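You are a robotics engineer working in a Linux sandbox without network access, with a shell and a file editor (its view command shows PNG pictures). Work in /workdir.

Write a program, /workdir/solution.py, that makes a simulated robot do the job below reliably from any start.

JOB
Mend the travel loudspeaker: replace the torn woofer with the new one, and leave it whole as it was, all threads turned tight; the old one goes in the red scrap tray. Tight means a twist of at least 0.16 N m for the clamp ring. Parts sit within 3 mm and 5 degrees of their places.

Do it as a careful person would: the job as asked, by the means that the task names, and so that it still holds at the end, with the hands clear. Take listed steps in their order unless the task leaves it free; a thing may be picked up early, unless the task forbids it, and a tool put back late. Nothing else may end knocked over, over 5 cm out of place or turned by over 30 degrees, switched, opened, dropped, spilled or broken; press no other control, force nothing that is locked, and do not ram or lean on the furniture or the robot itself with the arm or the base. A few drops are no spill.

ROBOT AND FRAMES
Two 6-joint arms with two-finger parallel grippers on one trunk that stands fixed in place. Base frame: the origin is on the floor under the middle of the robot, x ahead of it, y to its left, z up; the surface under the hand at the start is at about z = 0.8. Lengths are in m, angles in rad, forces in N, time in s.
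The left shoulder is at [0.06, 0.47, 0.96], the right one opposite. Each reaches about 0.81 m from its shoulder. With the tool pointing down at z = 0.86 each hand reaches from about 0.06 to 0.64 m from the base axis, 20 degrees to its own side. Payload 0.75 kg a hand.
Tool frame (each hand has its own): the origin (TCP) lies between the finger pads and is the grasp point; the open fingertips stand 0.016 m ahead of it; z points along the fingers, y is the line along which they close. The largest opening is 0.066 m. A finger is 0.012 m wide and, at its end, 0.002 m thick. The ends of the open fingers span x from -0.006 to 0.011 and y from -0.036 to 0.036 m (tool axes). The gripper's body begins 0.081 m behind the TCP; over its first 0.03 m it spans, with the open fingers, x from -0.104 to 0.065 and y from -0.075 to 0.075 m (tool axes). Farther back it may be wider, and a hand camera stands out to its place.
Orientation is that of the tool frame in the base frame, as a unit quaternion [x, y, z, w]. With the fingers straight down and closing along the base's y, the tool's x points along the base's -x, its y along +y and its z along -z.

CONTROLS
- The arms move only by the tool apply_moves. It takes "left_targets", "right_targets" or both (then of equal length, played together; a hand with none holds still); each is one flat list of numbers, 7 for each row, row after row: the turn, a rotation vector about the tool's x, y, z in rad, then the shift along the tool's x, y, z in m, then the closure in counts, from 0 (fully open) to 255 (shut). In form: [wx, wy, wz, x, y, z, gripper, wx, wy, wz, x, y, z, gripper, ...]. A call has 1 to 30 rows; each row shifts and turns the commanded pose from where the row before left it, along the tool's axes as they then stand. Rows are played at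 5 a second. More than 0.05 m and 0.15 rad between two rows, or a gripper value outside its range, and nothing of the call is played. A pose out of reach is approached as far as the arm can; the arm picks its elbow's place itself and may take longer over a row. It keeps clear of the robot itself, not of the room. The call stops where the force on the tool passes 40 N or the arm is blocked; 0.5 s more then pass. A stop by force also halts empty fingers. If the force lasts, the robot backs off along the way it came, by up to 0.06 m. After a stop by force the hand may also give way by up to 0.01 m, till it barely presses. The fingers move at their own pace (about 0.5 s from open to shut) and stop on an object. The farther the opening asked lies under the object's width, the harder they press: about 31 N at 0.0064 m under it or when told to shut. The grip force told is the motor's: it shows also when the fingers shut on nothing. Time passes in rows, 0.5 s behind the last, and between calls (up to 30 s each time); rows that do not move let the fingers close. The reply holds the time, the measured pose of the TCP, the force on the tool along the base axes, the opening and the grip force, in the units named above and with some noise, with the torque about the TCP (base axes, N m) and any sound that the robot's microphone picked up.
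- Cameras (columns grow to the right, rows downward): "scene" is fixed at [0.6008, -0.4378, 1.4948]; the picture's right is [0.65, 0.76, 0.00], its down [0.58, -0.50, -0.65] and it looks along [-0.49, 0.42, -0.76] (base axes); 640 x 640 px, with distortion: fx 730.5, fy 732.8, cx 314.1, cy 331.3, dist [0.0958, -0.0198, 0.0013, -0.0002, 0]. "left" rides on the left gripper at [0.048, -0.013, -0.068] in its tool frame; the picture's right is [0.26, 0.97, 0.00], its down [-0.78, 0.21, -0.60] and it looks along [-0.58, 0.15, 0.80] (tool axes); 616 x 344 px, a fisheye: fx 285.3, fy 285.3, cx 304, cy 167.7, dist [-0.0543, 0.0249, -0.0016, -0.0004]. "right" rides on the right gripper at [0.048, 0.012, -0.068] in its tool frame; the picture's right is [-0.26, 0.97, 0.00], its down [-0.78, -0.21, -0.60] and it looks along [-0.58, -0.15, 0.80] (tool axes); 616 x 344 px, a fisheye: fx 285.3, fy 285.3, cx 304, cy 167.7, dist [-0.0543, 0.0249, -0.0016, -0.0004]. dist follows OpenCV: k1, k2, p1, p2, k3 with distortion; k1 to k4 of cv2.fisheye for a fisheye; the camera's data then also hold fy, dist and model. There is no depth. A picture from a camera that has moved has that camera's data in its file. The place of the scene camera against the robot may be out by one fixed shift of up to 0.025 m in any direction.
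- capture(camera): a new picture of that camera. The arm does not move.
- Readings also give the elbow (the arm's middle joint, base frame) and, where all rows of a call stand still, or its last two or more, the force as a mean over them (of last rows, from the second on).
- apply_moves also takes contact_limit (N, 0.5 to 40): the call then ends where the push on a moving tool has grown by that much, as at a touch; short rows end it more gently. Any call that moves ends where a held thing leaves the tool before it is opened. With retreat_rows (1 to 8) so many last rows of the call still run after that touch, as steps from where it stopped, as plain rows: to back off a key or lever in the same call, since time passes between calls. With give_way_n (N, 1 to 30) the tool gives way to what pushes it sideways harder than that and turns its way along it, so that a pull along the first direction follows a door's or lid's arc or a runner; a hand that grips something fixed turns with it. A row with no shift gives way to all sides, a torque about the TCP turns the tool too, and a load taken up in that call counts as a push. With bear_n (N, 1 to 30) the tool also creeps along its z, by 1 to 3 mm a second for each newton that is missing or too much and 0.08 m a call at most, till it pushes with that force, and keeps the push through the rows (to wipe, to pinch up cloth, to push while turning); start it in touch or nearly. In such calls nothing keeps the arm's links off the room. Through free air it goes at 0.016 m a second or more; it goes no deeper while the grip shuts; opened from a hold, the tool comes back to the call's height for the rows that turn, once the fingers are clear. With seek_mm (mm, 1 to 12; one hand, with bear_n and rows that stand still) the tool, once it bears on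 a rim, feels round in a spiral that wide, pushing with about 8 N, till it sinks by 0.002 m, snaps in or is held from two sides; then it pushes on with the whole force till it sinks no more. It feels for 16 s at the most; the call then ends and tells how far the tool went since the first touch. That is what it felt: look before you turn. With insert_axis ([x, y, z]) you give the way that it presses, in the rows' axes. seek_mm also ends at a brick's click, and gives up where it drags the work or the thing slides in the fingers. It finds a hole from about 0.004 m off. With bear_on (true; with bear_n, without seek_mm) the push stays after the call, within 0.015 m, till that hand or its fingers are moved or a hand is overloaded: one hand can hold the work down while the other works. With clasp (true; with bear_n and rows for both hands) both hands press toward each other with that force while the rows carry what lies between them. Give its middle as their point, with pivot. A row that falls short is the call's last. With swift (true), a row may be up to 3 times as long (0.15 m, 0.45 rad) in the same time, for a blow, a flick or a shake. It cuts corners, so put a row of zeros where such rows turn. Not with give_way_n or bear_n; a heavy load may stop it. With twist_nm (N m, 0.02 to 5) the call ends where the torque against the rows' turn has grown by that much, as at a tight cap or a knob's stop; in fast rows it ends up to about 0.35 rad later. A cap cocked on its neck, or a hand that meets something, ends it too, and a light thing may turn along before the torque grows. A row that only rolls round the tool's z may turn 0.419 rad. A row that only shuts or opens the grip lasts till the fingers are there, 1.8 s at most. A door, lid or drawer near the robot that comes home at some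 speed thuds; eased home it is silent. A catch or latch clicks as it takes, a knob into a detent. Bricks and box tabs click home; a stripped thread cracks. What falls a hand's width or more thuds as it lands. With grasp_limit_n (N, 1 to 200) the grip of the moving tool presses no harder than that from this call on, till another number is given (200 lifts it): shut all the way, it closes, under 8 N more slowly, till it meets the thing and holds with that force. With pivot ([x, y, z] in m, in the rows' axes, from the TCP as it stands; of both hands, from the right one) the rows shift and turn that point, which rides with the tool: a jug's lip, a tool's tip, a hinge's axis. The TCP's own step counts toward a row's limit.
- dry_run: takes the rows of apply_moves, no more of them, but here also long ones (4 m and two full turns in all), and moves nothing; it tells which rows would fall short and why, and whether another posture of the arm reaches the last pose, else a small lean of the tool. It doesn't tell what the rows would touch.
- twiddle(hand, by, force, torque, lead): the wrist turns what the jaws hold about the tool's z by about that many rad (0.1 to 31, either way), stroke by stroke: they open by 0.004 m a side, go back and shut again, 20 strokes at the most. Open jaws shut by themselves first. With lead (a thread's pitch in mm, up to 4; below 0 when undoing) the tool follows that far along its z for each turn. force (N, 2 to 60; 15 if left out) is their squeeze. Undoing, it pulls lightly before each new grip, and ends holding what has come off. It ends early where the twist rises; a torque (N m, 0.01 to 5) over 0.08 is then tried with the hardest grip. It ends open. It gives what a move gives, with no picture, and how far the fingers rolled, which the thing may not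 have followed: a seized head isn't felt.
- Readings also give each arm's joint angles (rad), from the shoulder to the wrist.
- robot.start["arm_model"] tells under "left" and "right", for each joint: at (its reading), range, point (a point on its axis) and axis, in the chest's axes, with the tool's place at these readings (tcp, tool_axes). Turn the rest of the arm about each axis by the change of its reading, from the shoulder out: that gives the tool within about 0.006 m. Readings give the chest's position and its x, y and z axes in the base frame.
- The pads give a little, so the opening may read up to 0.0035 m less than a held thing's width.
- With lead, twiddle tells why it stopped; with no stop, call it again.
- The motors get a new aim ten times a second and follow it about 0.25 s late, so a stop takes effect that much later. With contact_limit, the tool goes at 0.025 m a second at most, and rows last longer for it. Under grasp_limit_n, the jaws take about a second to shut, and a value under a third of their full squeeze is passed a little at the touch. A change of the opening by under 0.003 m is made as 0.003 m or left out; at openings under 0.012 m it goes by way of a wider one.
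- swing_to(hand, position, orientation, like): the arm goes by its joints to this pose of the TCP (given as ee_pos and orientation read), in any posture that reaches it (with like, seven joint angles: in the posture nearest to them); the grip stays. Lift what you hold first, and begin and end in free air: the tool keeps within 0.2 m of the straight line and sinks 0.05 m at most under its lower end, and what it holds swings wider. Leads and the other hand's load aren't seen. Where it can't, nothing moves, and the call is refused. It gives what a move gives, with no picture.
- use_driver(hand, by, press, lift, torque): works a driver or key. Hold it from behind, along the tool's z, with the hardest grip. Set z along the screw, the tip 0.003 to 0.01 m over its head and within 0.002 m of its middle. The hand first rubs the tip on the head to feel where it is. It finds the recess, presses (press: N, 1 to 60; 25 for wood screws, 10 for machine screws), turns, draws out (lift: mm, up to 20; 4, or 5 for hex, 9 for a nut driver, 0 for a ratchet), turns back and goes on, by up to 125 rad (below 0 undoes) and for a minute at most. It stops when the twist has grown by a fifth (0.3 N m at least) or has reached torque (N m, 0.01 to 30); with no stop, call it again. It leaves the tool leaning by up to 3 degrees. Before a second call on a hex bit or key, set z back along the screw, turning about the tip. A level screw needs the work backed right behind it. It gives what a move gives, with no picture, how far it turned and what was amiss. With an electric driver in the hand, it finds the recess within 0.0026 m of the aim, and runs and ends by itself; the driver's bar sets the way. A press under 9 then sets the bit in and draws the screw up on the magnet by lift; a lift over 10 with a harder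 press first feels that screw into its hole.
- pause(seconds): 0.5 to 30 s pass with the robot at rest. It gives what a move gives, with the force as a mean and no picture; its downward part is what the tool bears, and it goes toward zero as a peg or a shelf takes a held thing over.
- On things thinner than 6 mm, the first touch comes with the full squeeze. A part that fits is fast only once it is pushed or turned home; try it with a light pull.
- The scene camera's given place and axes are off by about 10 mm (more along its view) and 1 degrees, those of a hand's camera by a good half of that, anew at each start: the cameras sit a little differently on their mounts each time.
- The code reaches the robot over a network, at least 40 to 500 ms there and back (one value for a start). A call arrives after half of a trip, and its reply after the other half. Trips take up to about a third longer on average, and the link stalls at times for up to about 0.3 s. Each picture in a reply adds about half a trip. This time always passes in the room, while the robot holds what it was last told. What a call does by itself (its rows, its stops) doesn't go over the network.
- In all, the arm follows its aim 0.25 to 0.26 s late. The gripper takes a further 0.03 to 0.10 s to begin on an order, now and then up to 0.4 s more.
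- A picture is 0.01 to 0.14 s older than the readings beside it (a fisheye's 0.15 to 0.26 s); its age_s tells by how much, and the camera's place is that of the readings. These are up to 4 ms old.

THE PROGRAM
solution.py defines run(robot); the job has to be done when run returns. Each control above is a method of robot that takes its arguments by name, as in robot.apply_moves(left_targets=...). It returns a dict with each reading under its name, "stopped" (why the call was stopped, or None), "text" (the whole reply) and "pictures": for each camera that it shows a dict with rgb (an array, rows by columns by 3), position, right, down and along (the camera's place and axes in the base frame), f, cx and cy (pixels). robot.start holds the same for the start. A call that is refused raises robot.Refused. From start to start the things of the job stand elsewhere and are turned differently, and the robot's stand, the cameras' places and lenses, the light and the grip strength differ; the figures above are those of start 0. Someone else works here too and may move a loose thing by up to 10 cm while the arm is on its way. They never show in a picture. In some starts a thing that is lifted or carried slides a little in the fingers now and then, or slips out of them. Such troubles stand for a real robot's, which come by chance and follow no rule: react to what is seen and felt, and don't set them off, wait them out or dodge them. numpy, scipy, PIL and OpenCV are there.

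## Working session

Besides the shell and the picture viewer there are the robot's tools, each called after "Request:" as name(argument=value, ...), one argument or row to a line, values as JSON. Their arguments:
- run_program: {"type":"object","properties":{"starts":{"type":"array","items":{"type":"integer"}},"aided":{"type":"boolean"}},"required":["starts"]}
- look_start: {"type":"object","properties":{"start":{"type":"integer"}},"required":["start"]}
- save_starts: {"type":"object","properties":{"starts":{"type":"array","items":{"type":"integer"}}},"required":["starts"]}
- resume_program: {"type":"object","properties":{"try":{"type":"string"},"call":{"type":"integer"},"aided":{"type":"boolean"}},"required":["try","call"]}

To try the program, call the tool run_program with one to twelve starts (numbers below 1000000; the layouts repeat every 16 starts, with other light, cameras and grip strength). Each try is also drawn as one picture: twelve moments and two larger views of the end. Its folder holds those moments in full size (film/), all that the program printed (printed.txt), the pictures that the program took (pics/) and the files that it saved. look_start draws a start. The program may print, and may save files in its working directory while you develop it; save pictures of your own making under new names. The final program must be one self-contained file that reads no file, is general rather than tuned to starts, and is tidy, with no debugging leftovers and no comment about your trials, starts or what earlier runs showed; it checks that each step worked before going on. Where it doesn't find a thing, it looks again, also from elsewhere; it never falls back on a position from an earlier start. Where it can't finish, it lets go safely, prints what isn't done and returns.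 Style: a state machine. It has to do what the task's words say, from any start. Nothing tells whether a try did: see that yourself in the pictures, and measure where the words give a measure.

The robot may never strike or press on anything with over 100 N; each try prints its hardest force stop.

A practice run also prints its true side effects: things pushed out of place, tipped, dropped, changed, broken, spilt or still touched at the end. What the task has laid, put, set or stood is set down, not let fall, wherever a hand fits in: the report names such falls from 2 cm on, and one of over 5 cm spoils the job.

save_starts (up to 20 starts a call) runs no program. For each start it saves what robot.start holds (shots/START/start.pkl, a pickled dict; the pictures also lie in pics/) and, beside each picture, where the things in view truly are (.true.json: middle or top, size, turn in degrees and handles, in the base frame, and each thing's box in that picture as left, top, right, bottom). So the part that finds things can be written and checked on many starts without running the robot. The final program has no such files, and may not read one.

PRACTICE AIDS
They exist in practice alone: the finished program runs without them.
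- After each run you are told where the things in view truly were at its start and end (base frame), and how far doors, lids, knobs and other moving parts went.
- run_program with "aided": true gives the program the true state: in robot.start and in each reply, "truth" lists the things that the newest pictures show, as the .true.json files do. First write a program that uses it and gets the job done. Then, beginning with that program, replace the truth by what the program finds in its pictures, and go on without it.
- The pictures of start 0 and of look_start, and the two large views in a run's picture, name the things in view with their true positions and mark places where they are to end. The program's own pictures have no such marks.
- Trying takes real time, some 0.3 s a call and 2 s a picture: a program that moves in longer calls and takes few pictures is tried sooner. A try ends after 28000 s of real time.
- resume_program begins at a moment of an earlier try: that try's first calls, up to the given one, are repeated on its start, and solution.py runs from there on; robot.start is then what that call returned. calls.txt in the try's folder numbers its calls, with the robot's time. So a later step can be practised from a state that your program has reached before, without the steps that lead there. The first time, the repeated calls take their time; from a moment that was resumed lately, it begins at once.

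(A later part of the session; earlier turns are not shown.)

```bash
cd /workdir; ls -la . dev dev/src runs; wc -l dev/src/*.py
```

```text
.:
total 100
drwxr-xr-x  8 agent agent  4096 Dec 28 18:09 .
drwxr-xr-x 22 root  root   4096 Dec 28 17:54 ..
drwxr-xr-x  2 agent agent  4096 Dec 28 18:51 __pycache__
drwxr-xr-x  3 agent agent  4096 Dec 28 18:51 dev
drwxr-xr-x  2 agent agent  4096 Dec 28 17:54 pics
drwxr-xr-x 18 agent agent  4096 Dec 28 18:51 runs
drwxr-xr-x 18 agent agent  4096 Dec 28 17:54 shots
-rw-r--r--  1 agent agent 59839 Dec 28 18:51 solution.py
drwxr-xr-x  3 agent agent  4096 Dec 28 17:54 start0

dev:
total 120
drwxr-xr-x 3 agent agent 4096 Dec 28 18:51 .
drwxr-xr-x 8 agent agent 4096 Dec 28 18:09 ..
-rwxr-xr-x 1 agent agent  237 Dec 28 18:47 brief.sh
-rwxr-xr-x 1 agent agent  457 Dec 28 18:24 build.sh
-rw-r--r-- 1 agent agent 1862 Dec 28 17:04 cam.py
-rw-r--r-- 1 agent agent 2172 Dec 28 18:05 casefit.py
-rw-r--r-- 1 agent agent 1068 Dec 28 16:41 e1.py
-rw-r--r-- 1 agent agent 1181 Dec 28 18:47 e10.py
-rw-r--r-- 1 agent agent 2059 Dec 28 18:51 e11.py
-rw-r--r-- 1 agent agent  555 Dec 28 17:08 e2.py
-rw-r--r-- 1 agent agent  788 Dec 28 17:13 e3.py
-rw-r--r-- 1 agent agent 1658 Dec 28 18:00 e4.py
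-rw-r--r-- 1 agent agent 1161 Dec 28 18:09 e5.py
-rw-r--r-- 1 agent agent 1429 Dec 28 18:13 e6.py
-rw-r--r-- 1 agent agent  569 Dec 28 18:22 e7.py
-rw-r--r-- 1 agent agent 1660 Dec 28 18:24 e8.py
-rw-r--r-- 1 agent agent  837 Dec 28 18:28 e9.py
-rw-r--r-- 1 agent agent 2395 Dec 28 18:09 exp_common.py
-rw-r--r-- 1 agent agent 5900 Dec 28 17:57 finger.pkl
-rw-r--r-- 1 agent agent 4926 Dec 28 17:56 fingerba.py
-rw-r--r-- 1 agent agent 3175 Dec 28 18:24 footer.py
-rw-r--r-- 1 agent agent 1964 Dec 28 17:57 handeye.py
-rw-r--r-- 1 agent agent 1215 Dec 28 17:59 jointfit.py
-rw-r--r-- 1 agent agent 1764 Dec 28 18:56 lab.py
-rw-r--r-- 1 agent agent 2689 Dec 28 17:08 lib0.py
-rw-r--r-- 1 agent agent  668 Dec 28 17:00 mont.py
-rwxr-xr-x 1 agent agent  154 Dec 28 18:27 show.sh
drwxr-xr-x 2 agent agent 4096 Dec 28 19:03 src

dev/src:
total 72
drwxr-xr-x 2 agent agent  4096 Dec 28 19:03 .
drwxr-xr-x 3 agent agent  4096 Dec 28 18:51 ..
-rw-r--r-- 1 agent agent   187 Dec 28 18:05 00_head.py
-rw-r--r-- 1 agent agent  4627 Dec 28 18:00 10_geometry.py
-rw-r--r-- 1 agent agent 12851 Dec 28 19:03 20_vision.py
-rw-r--r-- 1 agent agent 11755 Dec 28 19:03 30_things.py
-rw-r--r-- 1 agent agent  8235 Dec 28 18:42 40_arm.py
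-rw-r--r-- 1 agent agent  1999 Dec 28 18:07 45_space.py
-rw-r--r-- 1 agent agent  7195 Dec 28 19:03 50_cell.py

runs:
total 72
drwxr-xr-x 18 agent agent 4096 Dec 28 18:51 .
drwxr-xr-x  8 agent agent 4096 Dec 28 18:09 ..
drwxr-xr-x  2 agent agent 4096 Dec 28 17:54 002_start0
drwxr-xr-x  2 agent agent 4096 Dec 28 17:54 003_start0
drwxr-xr-x  2 agent agent 4096 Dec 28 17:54 004_start0
drwxr-xr-x  2 agent agent 4096 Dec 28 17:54 004_start16
drwxr-xr-x  2 agent agent 4096 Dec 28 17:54 004_start32
drwxr-xr-x  4 agent agent 4096 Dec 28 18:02 005_start13
drwxr-xr-x  4 agent agent 4096 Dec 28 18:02 005_start15
drwxr-xr-x  4 agent agent 4096 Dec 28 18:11 006_start12
drwxr-xr-x  4 agent agent 4096 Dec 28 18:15 007_start12
drwxr-xr-x  4 agent agent 4096 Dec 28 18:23 008_start12
drwxr-xr-x  4 agent agent 4096 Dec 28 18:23 008_start16
drwxr-xr-x  4 agent agent 4096 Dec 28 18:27 009_start12
drwxr-xr-x  4 agent agent 4096 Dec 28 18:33 010_start12
drwxr-xr-x  4 agent agent 4096 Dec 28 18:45 011_start12
drwxr-xr-x  4 agent agent 4096 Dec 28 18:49 012_start12
drwxr-xr-x  4 agent agent 4096 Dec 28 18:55 013_start12
    9 dev/src/00_head.py
  138 dev/src/10_geometry.py
  275 dev/src/20_vision.py
  247 dev/src/30_things.py
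  170 dev/src/40_arm.py
   42 dev/src/45_space.py
  138 dev/src/50_cell.py
 1019 total
```

```bash
cd /workdir; cat dev/src/00_head.py dev/src/10_geometry.py dev/src/20_vision.py
```

```text
from dataclasses import dataclass
from functools import cached_property

import cv2
import numpy as np
from scipy import ndimage
from scipy.spatial.transform import Rotation

TABLE = 0.8
# ---------------------------------------------------------------- poses

X, Y, Z = np.eye(3)


def turn(vector):
    return Rotation.from_rotvec(np.array(vector, float)).as_matrix()


def turn_vector(matrix):
    return Rotation.from_matrix(matrix).as_rotvec()


def unit(vector):
    return vector / (np.linalg.norm(vector, axis=-1, keepdims=True) + 1e-12)


def pose(place=(0, 0, 0), axes=None):
    out = np.eye(4)
    out[:3, 3] = place
    if axes is not None:
        out[:3, :3] = axes
    return out


def flat_pose(x, y, z, yaw=0.0):
    return pose((x, y, z), turn(Z * yaw))


def yaw_of(frame):
    return np.arctan2(frame[1, 0] - frame[0, 1], frame[0, 0] + frame[1, 1])


def tilt_of(frame):
    return np.arccos(np.clip(frame[2, 2], -1, 1))


def inverse(frame):
    return pose(-frame[:3, :3].T @ frame[:3, 3], frame[:3, :3].T)


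def apply(frame, points):
    return np.asarray(points) @ frame[:3, :3].T + frame[:3, 3]


def nudge(frame, step):
    """The frame shifted by step[:3] and turned about its origin by step[3:], in outer axes."""
    return pose(frame[:3, 3] + step[:3], turn(step[3:]) @ frame[:3, :3])


def shifted(frame, shift):
    return pose(frame[:3, 3] + shift, frame[:3, :3])


def gap(target, frame):
    """The step that nudges frame onto target."""
    return np.r_[target[:3, 3] - frame[:3, 3], turn_vector(target[:3, :3] @ frame[:3, :3].T)]


def wrap(angle, period=2 * np.pi):
    return (angle + period / 2) % period - period / 2


def circle(count):
    angles = np.arange(count) * 2 * np.pi / count
    return np.c_[np.cos(angles), np.sin(angles), np.zeros(count)]


# ---------------------------------------------------------------- arm kinematics

UPPER_ARM = np.array([0.0595, 0.0, 0.3])
FOREARM = 0.3
WRIST_TO_TCP = 0.2
JOINT_LOW = np.array([-3.054, -1.815, 0.196, -3.054, -1.832, -3.054])
JOINT_HIGH = np.array([3.054, 1.221, 3.106, 3.054, 2.199, 3.054])


def about_y(angle):
    c, s = np.cos(angle), np.sin(angle)
    return np.array([[c, 0, s], [0, 1, 0], [-s, 0, c]])


def about_z(angle):
    c, s = np.cos(angle), np.sin(angle)
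    return np.array([[c, -s, 0], [s, c, 0], [0, 0, 1]])


class Chain:
    """One arm's geometry. All joints count about +z or +y, whichever the side."""

    def __init__(self, shoulder):
        self.shoulder = np.array(shoulder)

    def links(self, q):
        """Tool pose, and a point on and the direction of each joint's axis."""
        base = about_z(q[0])
        upper = base @ about_y(q[1])
        fore = upper @ about_y(q[2])
        rolled = fore @ about_z(q[3])
        hand = rolled @ about_y(q[4]) @ about_z(q[5])
        elbow = self.shoulder + upper @ UPPER_ARM
        wrist = elbow + fore[:, 2] * FOREARM
        points = np.array([self.shoulder, self.shoulder, elbow, wrist, wrist, wrist])
        axes = np.array([Z, base[:, 1], base[:, 1], fore[:, 2], rolled[:, 1], hand[:, 2]])
        return pose(wrist + hand[:, 2] * WRIST_TO_TCP, hand), points, axes

    def forward(self, q):
        return self.links(q)[0]

    def jacobian(self, q, point=None):
        tool, points, axes = self.links(q)
        point = tool[:3, 3] if point is None else point
        return np.vstack([np.cross(axes, point - points).T, axes.T])

    def solve(self, tool, near=None):
        """Elbow-up joint angles, in the wrist posture nearest to `near`; None beyond reach."""
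        reach = tool[:3, 3] - tool[:3, 2] * WRIST_TO_TCP - self.shoulder
        distance, upper = np.linalg.norm(reach), np.linalg.norm(UPPER_ARM)
        bend = (distance ** 2 - upper ** 2 - FOREARM ** 2) / (2 * upper * FOREARM)
        if abs(bend) >= 1:
            return None
        bend, offset = np.arccos(bend), np.arctan2(UPPER_ARM[0], UPPER_ARM[2])
        waist = np.arctan2(reach[1], reach[0])
        lean = (np.arctan2(np.hypot(*reach[:2]), reach[2]) - offset
                - np.arctan2(FOREARM * np.sin(bend), upper + FOREARM * np.cos(bend)))
        elbow = bend + offset
        hand = (about_z(waist) @ about_y(lean + elbow)).T @ tool[:3, :3]
        roll, pitch = np.arctan2(hand[1, 2], hand[0, 2]), np.arccos(np.clip(hand[2, 2], -1, 1))
        spin = np.arctan2(hand[2, 1], -hand[2, 0])
        if abs(wrap(roll - (0.0 if near is None else near[3]))) > np.pi / 2:
            roll, pitch, spin = wrap(roll + np.pi), -pitch, wrap(spin + np.pi)
        q = np.array([waist, lean, elbow, roll, pitch, spin])
        return q if near is None else near + wrap(q - near)


def joint_room(q):
    """How far the nearest joint is from the end of its range."""
    return -1.0 if q is None else min((q - JOINT_LOW).min(), (JOINT_HIGH - q).min())


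# ---------------------------------------------------------------- pictures

class View:
    """One picture, with the pose of its camera."""

    def __init__(self, picture, frame=None):
        self.rgb = np.asarray(picture["rgb"], np.float32)
        self.focal = np.array([picture["f"], picture.get("fy", picture["f"])])
        self.centre = np.array([picture["cx"], picture["cy"]])
        self.dist = np.array(picture.get("dist", np.zeros(5)), float)
        self.fisheye = picture.get("model") == "fisheye"
        if frame is None:
            u, _, v = np.linalg.svd(np.array([picture["right"], picture["down"], picture["along"]]).T)
            frame = pose(picture["position"], u @ v)
        self.frame = frame

    def pixels(self, points):
        local = (points - self.frame[:3, 3]) @ self.frame[:3, :3]
        k, flat = self.dist, local[..., :2]
        if self.fisheye:
            radius = np.hypot(flat[..., 0], flat[..., 1]) + 1e-12
            angle = np.minimum(np.arctan2(radius, local[..., 2]), 1.6)
            a2 = angle * angle
            plane = flat * (angle * (1 + a2 * (k[0] + a2 * (k[1] + a2 * (k[2] + a2 * k[3])))) / radius)[..., None]
        else:
            a, b = np.moveaxis(np.clip(flat / np.maximum(local[..., 2:], 1e-3), -1, 1), -1, 0)
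            r2 = a * a + b * b
            scale = 1 + r2 * (k[0] + r2 * (k[1] + r2 * k[4]))
            plane = np.stack([a * scale + 2 * k[2] * a * b + k[3] * (r2 + 2 * a * a),
                              b * scale + k[2] * (r2 + 2 * b * b) + 2 * k[3] * a * b], -1)
        return plane * self.focal + self.centre

    def rays(self, pixels):
        plane = (np.asarray(pixels, float) - self.centre) / self.focal
        bent = np.linalg.norm(plane, axis=-1, keepdims=True) + 1e-12
        true, k = bent, self.dist
        for _ in range(8):
            t2 = true * true
            tail = k[2] + t2 * k[3] if self.fisheye else k[4]
            true = bent / (1 + t2 * (k[0] + t2 * (k[1] + t2 * tail)))
        angle = true if self.fisheye else np.arctan(true)
        return np.concatenate([plane / bent * np.sin(angle), np.cos(angle)], -1) @ self.frame[:3, :3].T

    def on_level(self, pixels, height):
        """Where the pixels' rays meet the level plane at that height."""
        rays = self.rays(pixels)
        return self.frame[:3, 3] + rays * (height - self.frame[2, 3]) / np.minimum(rays[..., 2:], -1e-3)

    def shows(self, pixels, margin=3):
        rows, columns = self.rgb.shape[:2]
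        u, v = pixels[..., 0], pixels[..., 1]
        inside = (u > margin) & (v > margin) & (u < columns - 1 - margin) & (v < rows - 1 - margin)
        return inside & (np.hypot(u - self.centre[0], v - self.centre[1]) < 295) if self.fisheye else inside

    @cached_property
    def colour(self):
        """The picture with its colour cast taken out, scaled so that the bench top is about 1."""
        pixels = self.rgb[::3, ::3].reshape(-1, 3)
        pale = pixels[np.ptp(pixels, axis=1) < 0.25 * pixels.max(1)]
        level = np.percentile(pale.mean(1), 88)
        unclipped = pale[(pale.mean(1) > 0.7 * level) & (pale.max(1) < 250)]
        cast = np.median(unclipped / unclipped.mean(1, keepdims=True), axis=0) if len(unclipped) > 50 else 1.0
        return (self.rgb / (cast * max(level, 110.0))).astype(np.float32)

    @cached_property
    def grey(self):
        return self.colour.mean(2)

    @cached_property
    def smooth(self):
        return np.moveaxis(cv2.GaussianBlur(self.colour, (0, 0), 0.9), -1, 0)

    @cached_property
    def teal(self):
        r, g, b = self.smooth
        top = np.maximum(g, b) + 0.05
        return ramp((np.minimum(g, b) - r) / top, 0.12, 0.24) * ramp((b - g) / top, 0.3, 0.2)

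    @cached_property
    def pale(self):
        return (1 - self.teal) * ramp(self.smooth[0], 0.2, 0.4)

    def warm(self, low, high):
        """Where the hue lies between low and high, on a scale from red (0) to yellow (1)."""
        r, g, b = self.smooth
        hue = (g - b) / np.maximum(r - b, 0.02)
        return ramp((r - b) / (r + 0.06), 0.2, 0.36) * ramp(hue, low - 0.05, low + 0.05) * ramp(hue, high + 0.05, high - 0.05)

    @cached_property
    def red(self):
        return self.warm(-0.3, 0.2)

    @cached_property
    def orange(self):
        return self.warm(0.25, 0.69)

    @cached_property
    def yellow(self):
        return self.warm(0.66, 1.1)

    @cached_property
    def neutral(self):
        return ramp(np.ptp(self.smooth, axis=0) / (self.smooth.max(0) + 0.08), 0.26, 0.16)

    @cached_property
    def warmth(self):
        return self.colour[..., 0] - self.colour[..., 2]

    @cached_property
    def shade(self):
        """Brightness on a scale on which an edge is as steep in shadow as in light."""
        return 0.4 * np.log(self.grey + 0.04)


def ramp(value, zero, one):
    return np.clip((value - zero) / (one - zero), 0, 1)


def sample(image, pixels, order=1):
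    return ndimage.map_coordinates(image, [pixels[..., 1], pixels[..., 0]], order=order, cval=0.0)


def grid(*axes):
    return np.stack(np.meshgrid(*axes, indexing="ij"), -1).reshape(-1, len(axes))


def span(half, step):
    count = int(np.ceil(half / step - 1e-9))
    return np.arange(-count, count + 1) * step


def spread(xy, z, tilt, yaw):
    """Standard deviations of a pose, from metres and degrees."""
    return np.r_[xy, xy, z, np.radians([tilt, tilt, yaw])]


# ---------------------------------------------------------------- fitting outlines to edges

@dataclass
class Contour:
    """Points on an edge of a thing. Along `outward` the image `rise` steps up;
    the images `inner` and `outer` tell where the two sides look right."""
    points: np.ndarray
    along: np.ndarray
    outward: np.ndarray
    rise: np.ndarray
    inner: np.ndarray
    outer: np.ndarray
    contrast: float = 0.0       # the step that a search asks for, where the two sides alone don't tell


@dataclass
class Sighting:
    frame: np.ndarray
    covariance: np.ndarray
    support: int
    share: float


def edge_matches(view, frame, contour, reach):
    """For each contour point that finds its edge: the point, the edge's normal and pixel."""
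    points = apply(frame, contour.points)
    pixels = view.pixels(points)
    along = unit(view.pixels(points + contour.along @ frame[:3, :3].T * 1e-4) - pixels)
    normal = along[:, ::-1] * [1, -1]
    outward = view.pixels(points + contour.outward @ frame[:3, :3].T * 1e-4) - pixels
    normal *= np.sign((normal * outward).sum(1, keepdims=True))
    offsets = span(reach + 1, 0.25)
    line = pixels[:, None] + normal[:, None] * offsets[:, None]
    profile = sum(sample(contour.rise, line + along[:, None] * side) for side in (-1, 0, 1)) / 3
    step, offsets, line = profile[:, 8:] - profile[:, :-8], offsets[4:-4], line[:, 4:-4]
    score = step * view.shows(line, 4) * (1 - 0.3 * (offsets / reach) ** 2)
    score *= sample(contour.inner, line - normal[:, None] * 2.5) * sample(contour.outer, line + normal[:, None] * 2.5)
    best, rows = score.argmax(1), np.arange(len(points))
    peak = np.clip(step - 0.6 * step[rows, best, None], 0, None) * (abs(offsets - offsets[best, None]) < 1.8)
    offset = (peak * offsets).sum(1) / (peak.sum(1) + 1e-9)
    found = (score[rows, best] > 0.05) & (abs(offset) < reach - 0.6)
    return points[found], normal[found], (pixels + normal * offset[:, None])[found], view.shows(pixels, 5).sum()


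def adjust(view, frame, prior, deviation, points, normals, pixels, cutoff, bleed=0.19):
    """Robust Gauss-Newton steps that bring the points onto their pixels, along the normals.
    Bright bleeds into dark by about `bleed` pixels; how much exactly is fitted too."""
    local, extra = apply(inverse(frame), points), 0.0
    firmness = np.r_[deviation, bleed + 1e-6] ** -2.0
    for _ in range(4):
        points = apply(frame, local)
        seen = view.pixels(points)
        miss = ((pixels - seen) * normals).sum(1) + bleed - extra
        slope = np.stack([((view.pixels(points + axis * 1e-5) - seen) * normals).sum(1) / 1e-5
                          for axis in (X, Y, Z)], 1)
        rows = np.c_[slope, np.cross(points - frame[:3, 3], slope), np.ones(len(points))]
        weight = np.clip(1 - (miss / cutoff) ** 2, 0, None) ** 2 / max(0.7, cutoff / 3) ** 2
        covariance = np.linalg.inv(rows.T @ (rows * weight[:, None]) + np.diag(firmness))
        step = covariance @ (rows.T @ (weight * miss) + np.r_[gap(prior, frame), -extra] * firmness)
        frame, extra = nudge(frame, step[:6]), extra + step[6]
    return frame, covariance[:6, :6], miss


def fit_outline(view, start, outline, deviation, reaches=(7, 5, 3.5, 2.5, 2.5), prior=None):
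    """Fit the pose of a thing whose visible contours are given by outline(view, frame)."""
    frame = start
    for reach in reaches:
        matches = [edge_matches(view, frame, contour, reach) for contour in outline(view, frame)]
        points, normals, pixels = (np.concatenate([match[i] for match in matches]) for i in range(3))
        if len(points) < 12:
            return None
        frame, covariance, miss = adjust(view, frame, start if prior is None else prior, deviation,
                                         points, normals, pixels, max(1.4, 1.4 * (reach - 1.5)))
    support = int((abs(miss) < 0.8).sum())
    return Sighting(frame, covariance, support, support / max(1, sum(match[3] for match in matches)))


def search_outline(view, frames, outline, shifts, width):
    """The best of the frames, each tried at all shifts, by how right both sides of the contours look."""
    best = (-1.0, None)
    for frame in frames:
        score = 0.0
        for contour in outline(view, frame):
            points, outward = contour.points[::3], contour.outward[::3] * width
            inner, outer = (view.pixels(apply(frame, points + side * outward) + shifts[:, None]) for side in (-1, 1))
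            right = sample(contour.inner, inner, 0) * sample(contour.outer, outer, 0)
            if contour.contrast:
                right *= ramp(sample(contour.rise, outer, 0) - sample(contour.rise, inner, 0), 0, contour.contrast)
            score = score + right.sum(1)
        if score.max() > best[0]:
            best = (score.max(), shifted(frame, shifts[score.argmax()]))
    return best[1]


def behind(eye, points, frame, radius, low, high):
    """Which points a cylinder on the frame's z axis hides from the eye."""
    back = inverse(frame)
    points, eye = apply(back, points), apply(back, eye)
    ray = eye - points
    rise = np.where(abs(ray[:, 2]) < 1e-6, 1e-6, ray[:, 2])
    ends = np.sort(np.clip([(low - points[:, 2]) / rise, (high - points[:, 2]) / rise], 0, 1), axis=0)
    nearest = np.clip(-(points[:, :2] * ray[:, :2]).sum(1) / ((ray[:, :2] ** 2).sum(1) + 1e-12), *ends)
    return (ends[1] > ends[0]) & (np.linalg.norm(points[:, :2] + nearest[:, None] * ray[:, :2], axis=1) < radius)


# ---------------------------------------------------------------- the hand camera against its fingers

# Straight edges of a finger (x, distance outward from the pad's face, z): tip, inner edge, outer ridge.
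FINGER_EDGES = np.array([[[8.43, 0.01, 16.04], [-1.17, -0.14, 15.74]],
                         [[-1.15, -0.13, 16.0], [-19.76, 5.13, -35.08]],
                         [[8.48, 1.83, 16.04], [16.75, 19.78, -24.93]]]) * 1e-3
FINGER_SAMPLES = (np.linspace(0.2, 0.8, 9), np.linspace(0.04, 0.85, 30), np.linspace(0.08, 0.8, 24))
FINGER_OUTWARD = (Z, -X - Y, X + Y)


def finger_outline(opening):
    points, along, outward = [], [], []
    for mirror in ([1, 1, 1], [1, -1, 1]):
        for edge, shares, normal in zip(FINGER_EDGES, FINGER_SAMPLES, FINGER_OUTWARD):
            first, last = (edge + Y * opening / 2) * mirror
            points.append(first + shares[:, None] * (last - first))
            along.append(np.tile(unit(last - first), (len(shares), 1)))
            outward.append(np.tile(unit(normal * mirror), (len(shares), 1)))
    points, along, outward = map(np.concatenate, (points, along, outward))
    return lambda view, frame: [Contour(points, along, outward, view.grey,
                                        ramp(view.grey, 0.42, 0.25), ramp(view.grey, 0.25, 0.5))]


def find_mount(pictures, nominal, opening):
    """The camera's pose in the tool frame, from the black fingers against changing backgrounds."""
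    view = View(pictures[0], nominal)
    view.grey = np.max([View(picture, nominal).grey for picture in pictures], axis=0)
    outline = finger_outline(opening)
    tool = search_outline(view, [pose()], outline, grid(*[span(0.022, 0.0015)] * 3), 0.0015)
    tool = search_outline(view, [tool], outline, grid(*[span(0.002, 0.0005)] * 3), 0.0008)
    seen = fit_outline(view, tool, outline, spread(0.01, 0.01, 0.6, 0.6))
    return inverse(seen.frame) @ nominal if seen and seen.share > 0.7 else None
```

```bash
cd /workdir; cat dev/src/30_things.py
```

```text
# ---------------------------------------------------------------- the loudspeaker's case
# Its frame stands on the bench under the woofer's axis, with x toward the label.

CASE_ENDS = (-0.035, 0.097)
CASE_HALF_WIDTH = 0.031
CASE_CORNER = 0.0092
CASE_TOP = 0.042
CASE_BEVEL = 0.0018
CASE_FOOT = 0.005
LABEL = (0.035, 0.093, -0.008, 0.026)
CASE_MIDDLE = X * 0.031


def rounded_rim(x0, x1, half_width, corner):
    """Points round a rectangle with rounded corners, and their outward normals."""
    x0, x1, y = x0 + corner, x1 - corner, half_width - corner
    corners = np.array([[x1, y, 0], [x0, y, 0], [x0, -y, 0], [x1, -y, 0]])
    cores, normals = [], []
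    for index in range(4):
        first, last = corners[index], corners[(index + 1) % 4]
        for share in np.linspace(0, 1, 8)[1:-1]:
            cores.append(first)
            normals.append(about_z((index + share) * np.pi / 2)[:, 0])
        for share in np.linspace(0, 1, int(np.linalg.norm(last - first) / 0.0024)):
            cores.append(first + share * (last - first))
            normals.append(about_z((index + 1) * np.pi / 2)[:, 0])
    return np.array(cores) + np.array(normals) * corner, np.array(normals)


def label_rim():
    x0, x1, y0, y1 = LABEL
    corners = np.array([[x1, y1, CASE_TOP], [x0, y1, CASE_TOP], [x0, y0, CASE_TOP], [x1, y0, CASE_TOP]])
    points, normals = [], []
    for index, count in enumerate((30, 18, 30, 18)):
        first, last = corners[index], corners[(index + 1) % 4]
        points.append(first + np.linspace(0.06, 0.94, count)[:, None] * (last - first))
        normals.append(np.tile(np.cross(Z, unit(last - first)), (count, 1)))
    return np.concatenate(points), np.concatenate(normals)


def case_outline(screens=()):
    """The case's silhouette and its label's border, less what the cylinders in `screens` hide."""
    rim, rim_normals = rounded_rim(*CASE_ENDS, CASE_HALF_WIDTH, CASE_CORNER)
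    label, label_normals = label_rim()

    def outline(view, frame):
        eye = apply(inverse(frame), view.frame[:3, 3])
        aside = ((eye - rim) * rim_normals).sum(1)
        slope = np.arctan2(np.maximum(-aside, 0), eye[2] - CASE_TOP)[:, None]
        top = rim + Z * CASE_TOP + CASE_BEVEL * ((np.cos(slope) - 1) * rim_normals + (np.sin(slope) - 1) * Z)
        points = np.r_[np.where(aside[:, None] > 0, rim + Z * CASE_FOOT, top), label]
        normals = np.r_[rim_normals, label_normals]
        hidden = behind(eye, points, pose(), 0.031, CASE_TOP + 0.002, 0.065)
        for screen, radius, low, high in screens:
            hidden |= behind(eye, points, inverse(frame) @ screen, radius, low, high)
        points, normals = points[~hidden], normals[~hidden]
        return [Contour(points, np.cross(Z, normals), normals, view.colour[..., 0], view.teal, view.pale)]
    return outline


def turned_about(frame, point, yaw):
    return frame @ pose(point) @ flat_pose(0, 0, 0, yaw) @ pose(-point)


def search_case(view, guess, reach, height, yaw, screens=()):
    """Find the case within about `reach`, `height` (m) and `yaw` (rad) of the guess."""
    outline = case_outline(screens)
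    frames = [turned_about(guess, CASE_MIDDLE, angle) for angle in span(yaw, 0.09)]
    shifts = grid(span(reach, 0.005), span(reach, 0.005), span(height, 0.012))
    frame = search_outline(view, frames, outline, shifts, 0.004)
    frames = [turned_about(frame, CASE_MIDDLE, angle) for angle in span(0.06, 0.03)]
    shifts = grid(span(0.006, 0.0015), span(0.006, 0.0015), span(min(height, 0.008), 0.004))
    return search_outline(view, frames, outline, shifts, 0.0018)


def find_case(view):
    """The case anywhere in the picture, from its teal patches."""
    patches = cv2.morphologyEx((view.teal > 0.5).astype(np.uint8), cv2.MORPH_CLOSE, np.ones((7, 7)))
    _, _, stats, centres = cv2.connectedComponentsWithStats(patches)
    found = []
    for index in 1 + np.argsort(-stats[1:, cv2.CC_STAT_AREA])[:5]:
        place = view.on_level(centres[index], TABLE + 0.03)
        if stats[index, cv2.CC_STAT_AREA] < 150 or not in_work_area(place):
            continue
        guess = flat_pose(*place[:2], TABLE) @ pose(-CASE_MIDDLE)
        seen = fit_outline(view, search_case(view, guess, 0.04, 0.0, np.pi), case_outline(), spread(0.02, 0.02, 1.5, 8))
        if seen and seen.support >= 70:
            found.append(seen)
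    return max(found, key=lambda seen: seen.support, default=None)


def in_work_area(place):
    return 0.12 < place[0] < 0.75 and abs(place[1]) < 0.55


# ---------------------------------------------------------------- the loose parts
# Their frames stand at the middle of their top face.

@dataclass(frozen=True)
class Part:
    name: str
    radius: float
    height: float
    seat: float = 0.0       # the height of its top over the bench, when it is in its place
    grip: float = 0.0       # how far below its top the fingertips take it


GRILLE = Part("grille", 0.029, 0.0205, 0.0625, 0.0165)
RING = Part("clamp ring", 0.0255, 0.016, 0.059, 0.012)
TORN = Part("torn woofer", 0.02, 0.025, 0.056, 0.0055)
NEW = Part("new woofer", 0.02, 0.025, 0.056, 0.0065)
TRAY = Part("scrap tray", 0.05, 0.024)
NECK = Part("neck", 0.022, 0.006, 0.048)
TRAY_FLOOR = 0.004
THREAD_LENGTH = 0.005
THREAD_PITCH = 0.0015
ROUND = circle(72)


def facing(view, frame, points, normals):
    """Which points of an upright wall face the camera."""
    return ((apply(inverse(frame), view.frame[:3, 3]) - points) * normals).sum(1) > 0


def wall_outline(view, frame, rim, normals, depth, *images):
    """A wall's silhouette: its top edge on the far side, its foot on the near side."""
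    points = rim - Z * depth * facing(view, frame, rim, normals)[:, None]
    return Contour(points, np.cross(Z, normals), normals, *images)


def circle_outline(radius, depth, *images, normals=ROUND):
    return Contour(normals * radius - Z * depth, np.cross(Z, normals), normals, *images)


def ring_outline(view, frame):
    contours = [wall_outline(view, frame, ROUND * RING.radius, ROUND, RING.height, -view.warmth, view.orange, 1 - view.orange)]
    near = facing(view, frame, ROUND * 0.0172, ROUND)
    if near.any():
        contours.append(circle_outline(0.0172, 0.0, view.warmth, 1 - view.orange, view.orange, normals=ROUND[near]))
    return contours


def new_outline(view, frame):
    return [circle_outline(0.014, 0.0015, -view.warmth, view.yellow, 1 - view.yellow)]


def torn_outline(view, frame):
    anything = np.ones_like(view.grey)
    return [circle_outline(0.0165, 0.0005, -view.shade, view.neutral, view.neutral, 0.15),
            wall_outline(view, frame, ROUND * TORN.radius, ROUND, 0.008, view.shade, view.neutral, anything, 0.15)]


def tray_outline(view, frame):
    rim, normals = rounded_rim(-TRAY.radius, TRAY.radius, TRAY.radius, 0.008)
    return [wall_outline(view, frame, rim, normals, TRAY.height - 0.002, -view.warmth, view.red, 1 - view.red)]


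OUTLINES = {RING: ring_outline, NEW: new_outline, TORN: torn_outline, TRAY: tray_outline}


def see_part(view, part, guess, reach, height=0.001, tilt=1.0):
    """The part within `reach` of the guess, at about its height (m) and tilt (degrees); or None."""
    if part is GRILLE:
        return see_grille(view, guess, reach)
    outline, start = OUTLINES[part], guess
    turns, fine = (span(np.pi / 4, 0.13), 0.003) if part is TRAY else ([0.0], 0.0015)
    for wide, step, width in ((reach, 2.4 * fine, 1.4 * fine), (min(reach, 0.006), 0.8 * fine, fine)):
        shifts = grid(span(wide, step), span(wide, step), span(2 * height, 0.005) if height > 0.002 else [0.0])
        shifts = shifts[view.shows(view.pixels(start[:3, 3] + shifts), -20)]
        if not len(shifts):
            return None
        start = search_outline(view, [start @ flat_pose(0, 0, 0, yaw) for yaw in turns], outline, shifts, width)
        turns = np.array(turns)[abs(np.array(turns)) < 0.01]
    seen = fit_outline(view, start, outline, spread(0.01, height, tilt, 10), prior=pose([*start[:2, 3], guess[2, 3]], start[:3, :3]))
    return seen if seen and seen.support >= 36 and seen.share > 0.55 else None


# ---------------------------------------------------------------- the grille's holes

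HOLE_PITCH = 0.0042
HOLE_REACH = 5.8
SIXTH = np.exp(1j * np.pi / 3)
LATTICE = grid(np.arange(-14, 15), np.arange(-14, 15)) @ [1, SIXTH]


def dark_spots(view):
    blue = view.rgb[..., 2]
    around = cv2.morphologyEx(blue, cv2.MORPH_CLOSE, cv2.getStructuringElement(cv2.MORPH_ELLIPSE, (11, 11)))
    depth = ndimage.gaussian_filter((around - blue) / (around + 12), 0.5)
    peaks = np.argwhere((depth == ndimage.maximum_filter(depth, 5)) & (depth > 0.22))
    spots, window = peaks[:, ::-1].astype(float), grid(span(3, 0.5), span(3, 0.5))
    window = window[np.linalg.norm(window, axis=1) <= 3]
    for _ in range(4):
        values = sample(depth, spots[:, None] + window)
        weight = np.clip(values - 0.5 * values.max(1, keepdims=True), 1e-9, None)
        spots += weight @ window / weight.sum(1, keepdims=True)
    return spots[view.shows(spots, 4)]


def number_holes(places):
    """Lattice coordinates of spots given as complex places, and which spots lie on the lattice."""
    steps = places[:, None] - places
    close = (abs(steps) > 0.55 * HOLE_PITCH) & (abs(steps) < 1.4 * HOLE_PITCH)
    order = (close * (steps / (abs(steps) + 1e-9)) ** 6).sum(1)
    order = (abs(steps) < 2.5 * HOLE_PITCH) @ order
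    seed = abs(order).argmax()
    if abs(order[seed]) < 25:
        return None
    near = abs(steps[seed]) < 2.5 * HOLE_PITCH
    guess = (places - places[seed]) / (abs(steps)[near][close[near]].mean() * np.exp(1j * np.angle(order[seed]) / 6))
    x, y = guess.real, guess.imag
    for radius in (1.9, 3.2, 5, 8, 12):
        numbers = LATTICE[abs(guess[:, None] - LATTICE).argmin(1)]
        good = (abs(guess - numbers) < 0.28) & (abs(numbers) < radius)
        terms = np.stack([x * 0 + 1, x, y] + ([x * x, x * y, y * y] if radius > 4 else []), 1)
        guess = terms @ np.linalg.lstsq(terms[good], numbers[good], rcond=None)[0]
    good = (abs(guess - numbers) < 0.2) & ((close & good).sum(1) >= 2)
    counts = (abs(numbers[good, None] - LATTICE) < HOLE_REACH).sum(0)
    if np.sort(counts)[-2] > counts.max() - 2:
        return None
    numbers = numbers - LATTICE[counts.argmax()]
    return numbers, good & (abs(numbers) < HOLE_REACH)


def see_grille(view, guess, reach=0.025):
    """The grille's pose from its holes, at the one of its six equal turns nearest the guess."""
    spots = dark_spots(view)
    back = inverse(guess)
    eye, rays = apply(back, view.frame[:3, 3]), view.rays(spots) @ back[:3, :3].T
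    places = (eye + rays * eye[2] / np.maximum(-rays[:, 2:], 1e-3))[:, :2] @ [1, 1j]
    near = abs(places) < HOLE_REACH * HOLE_PITCH + reach
    numbered = number_holes(places[near]) if near.sum() >= 40 else None
    if numbered is None:
        return None
    numbers, good = numbered
    numbers, places, spots = numbers[good], places[near][good], spots[near][good]
    scale, middle = np.polyfit(numbers, places, 1)
    numbers = numbers * np.exp(1j * (np.angle(scale) - wrap(np.angle(scale), np.pi / 3))) * HOLE_PITCH
    holes = np.repeat(np.c_[numbers.real, numbers.imag, np.zeros(len(numbers))], 2, axis=0)
    frame = guess @ flat_pose(middle.real, middle.imag, 0, wrap(np.angle(scale), np.pi / 3))
    for cutoff in (40, 4, 1.2):
        frame, covariance, miss = adjust(view, frame, frame, spread(1, 1, 90, 90), apply(frame, holes),
                                         np.tile(np.eye(2), (len(spots), 1)), np.repeat(spots, 2, axis=0), cutoff, 0.0)
    support = int((np.linalg.norm(miss.reshape(-1, 2), axis=1) < 0.7).sum())
    return Sighting(frame, covariance / 16, support, support / 121) if support >= 50 else None
```

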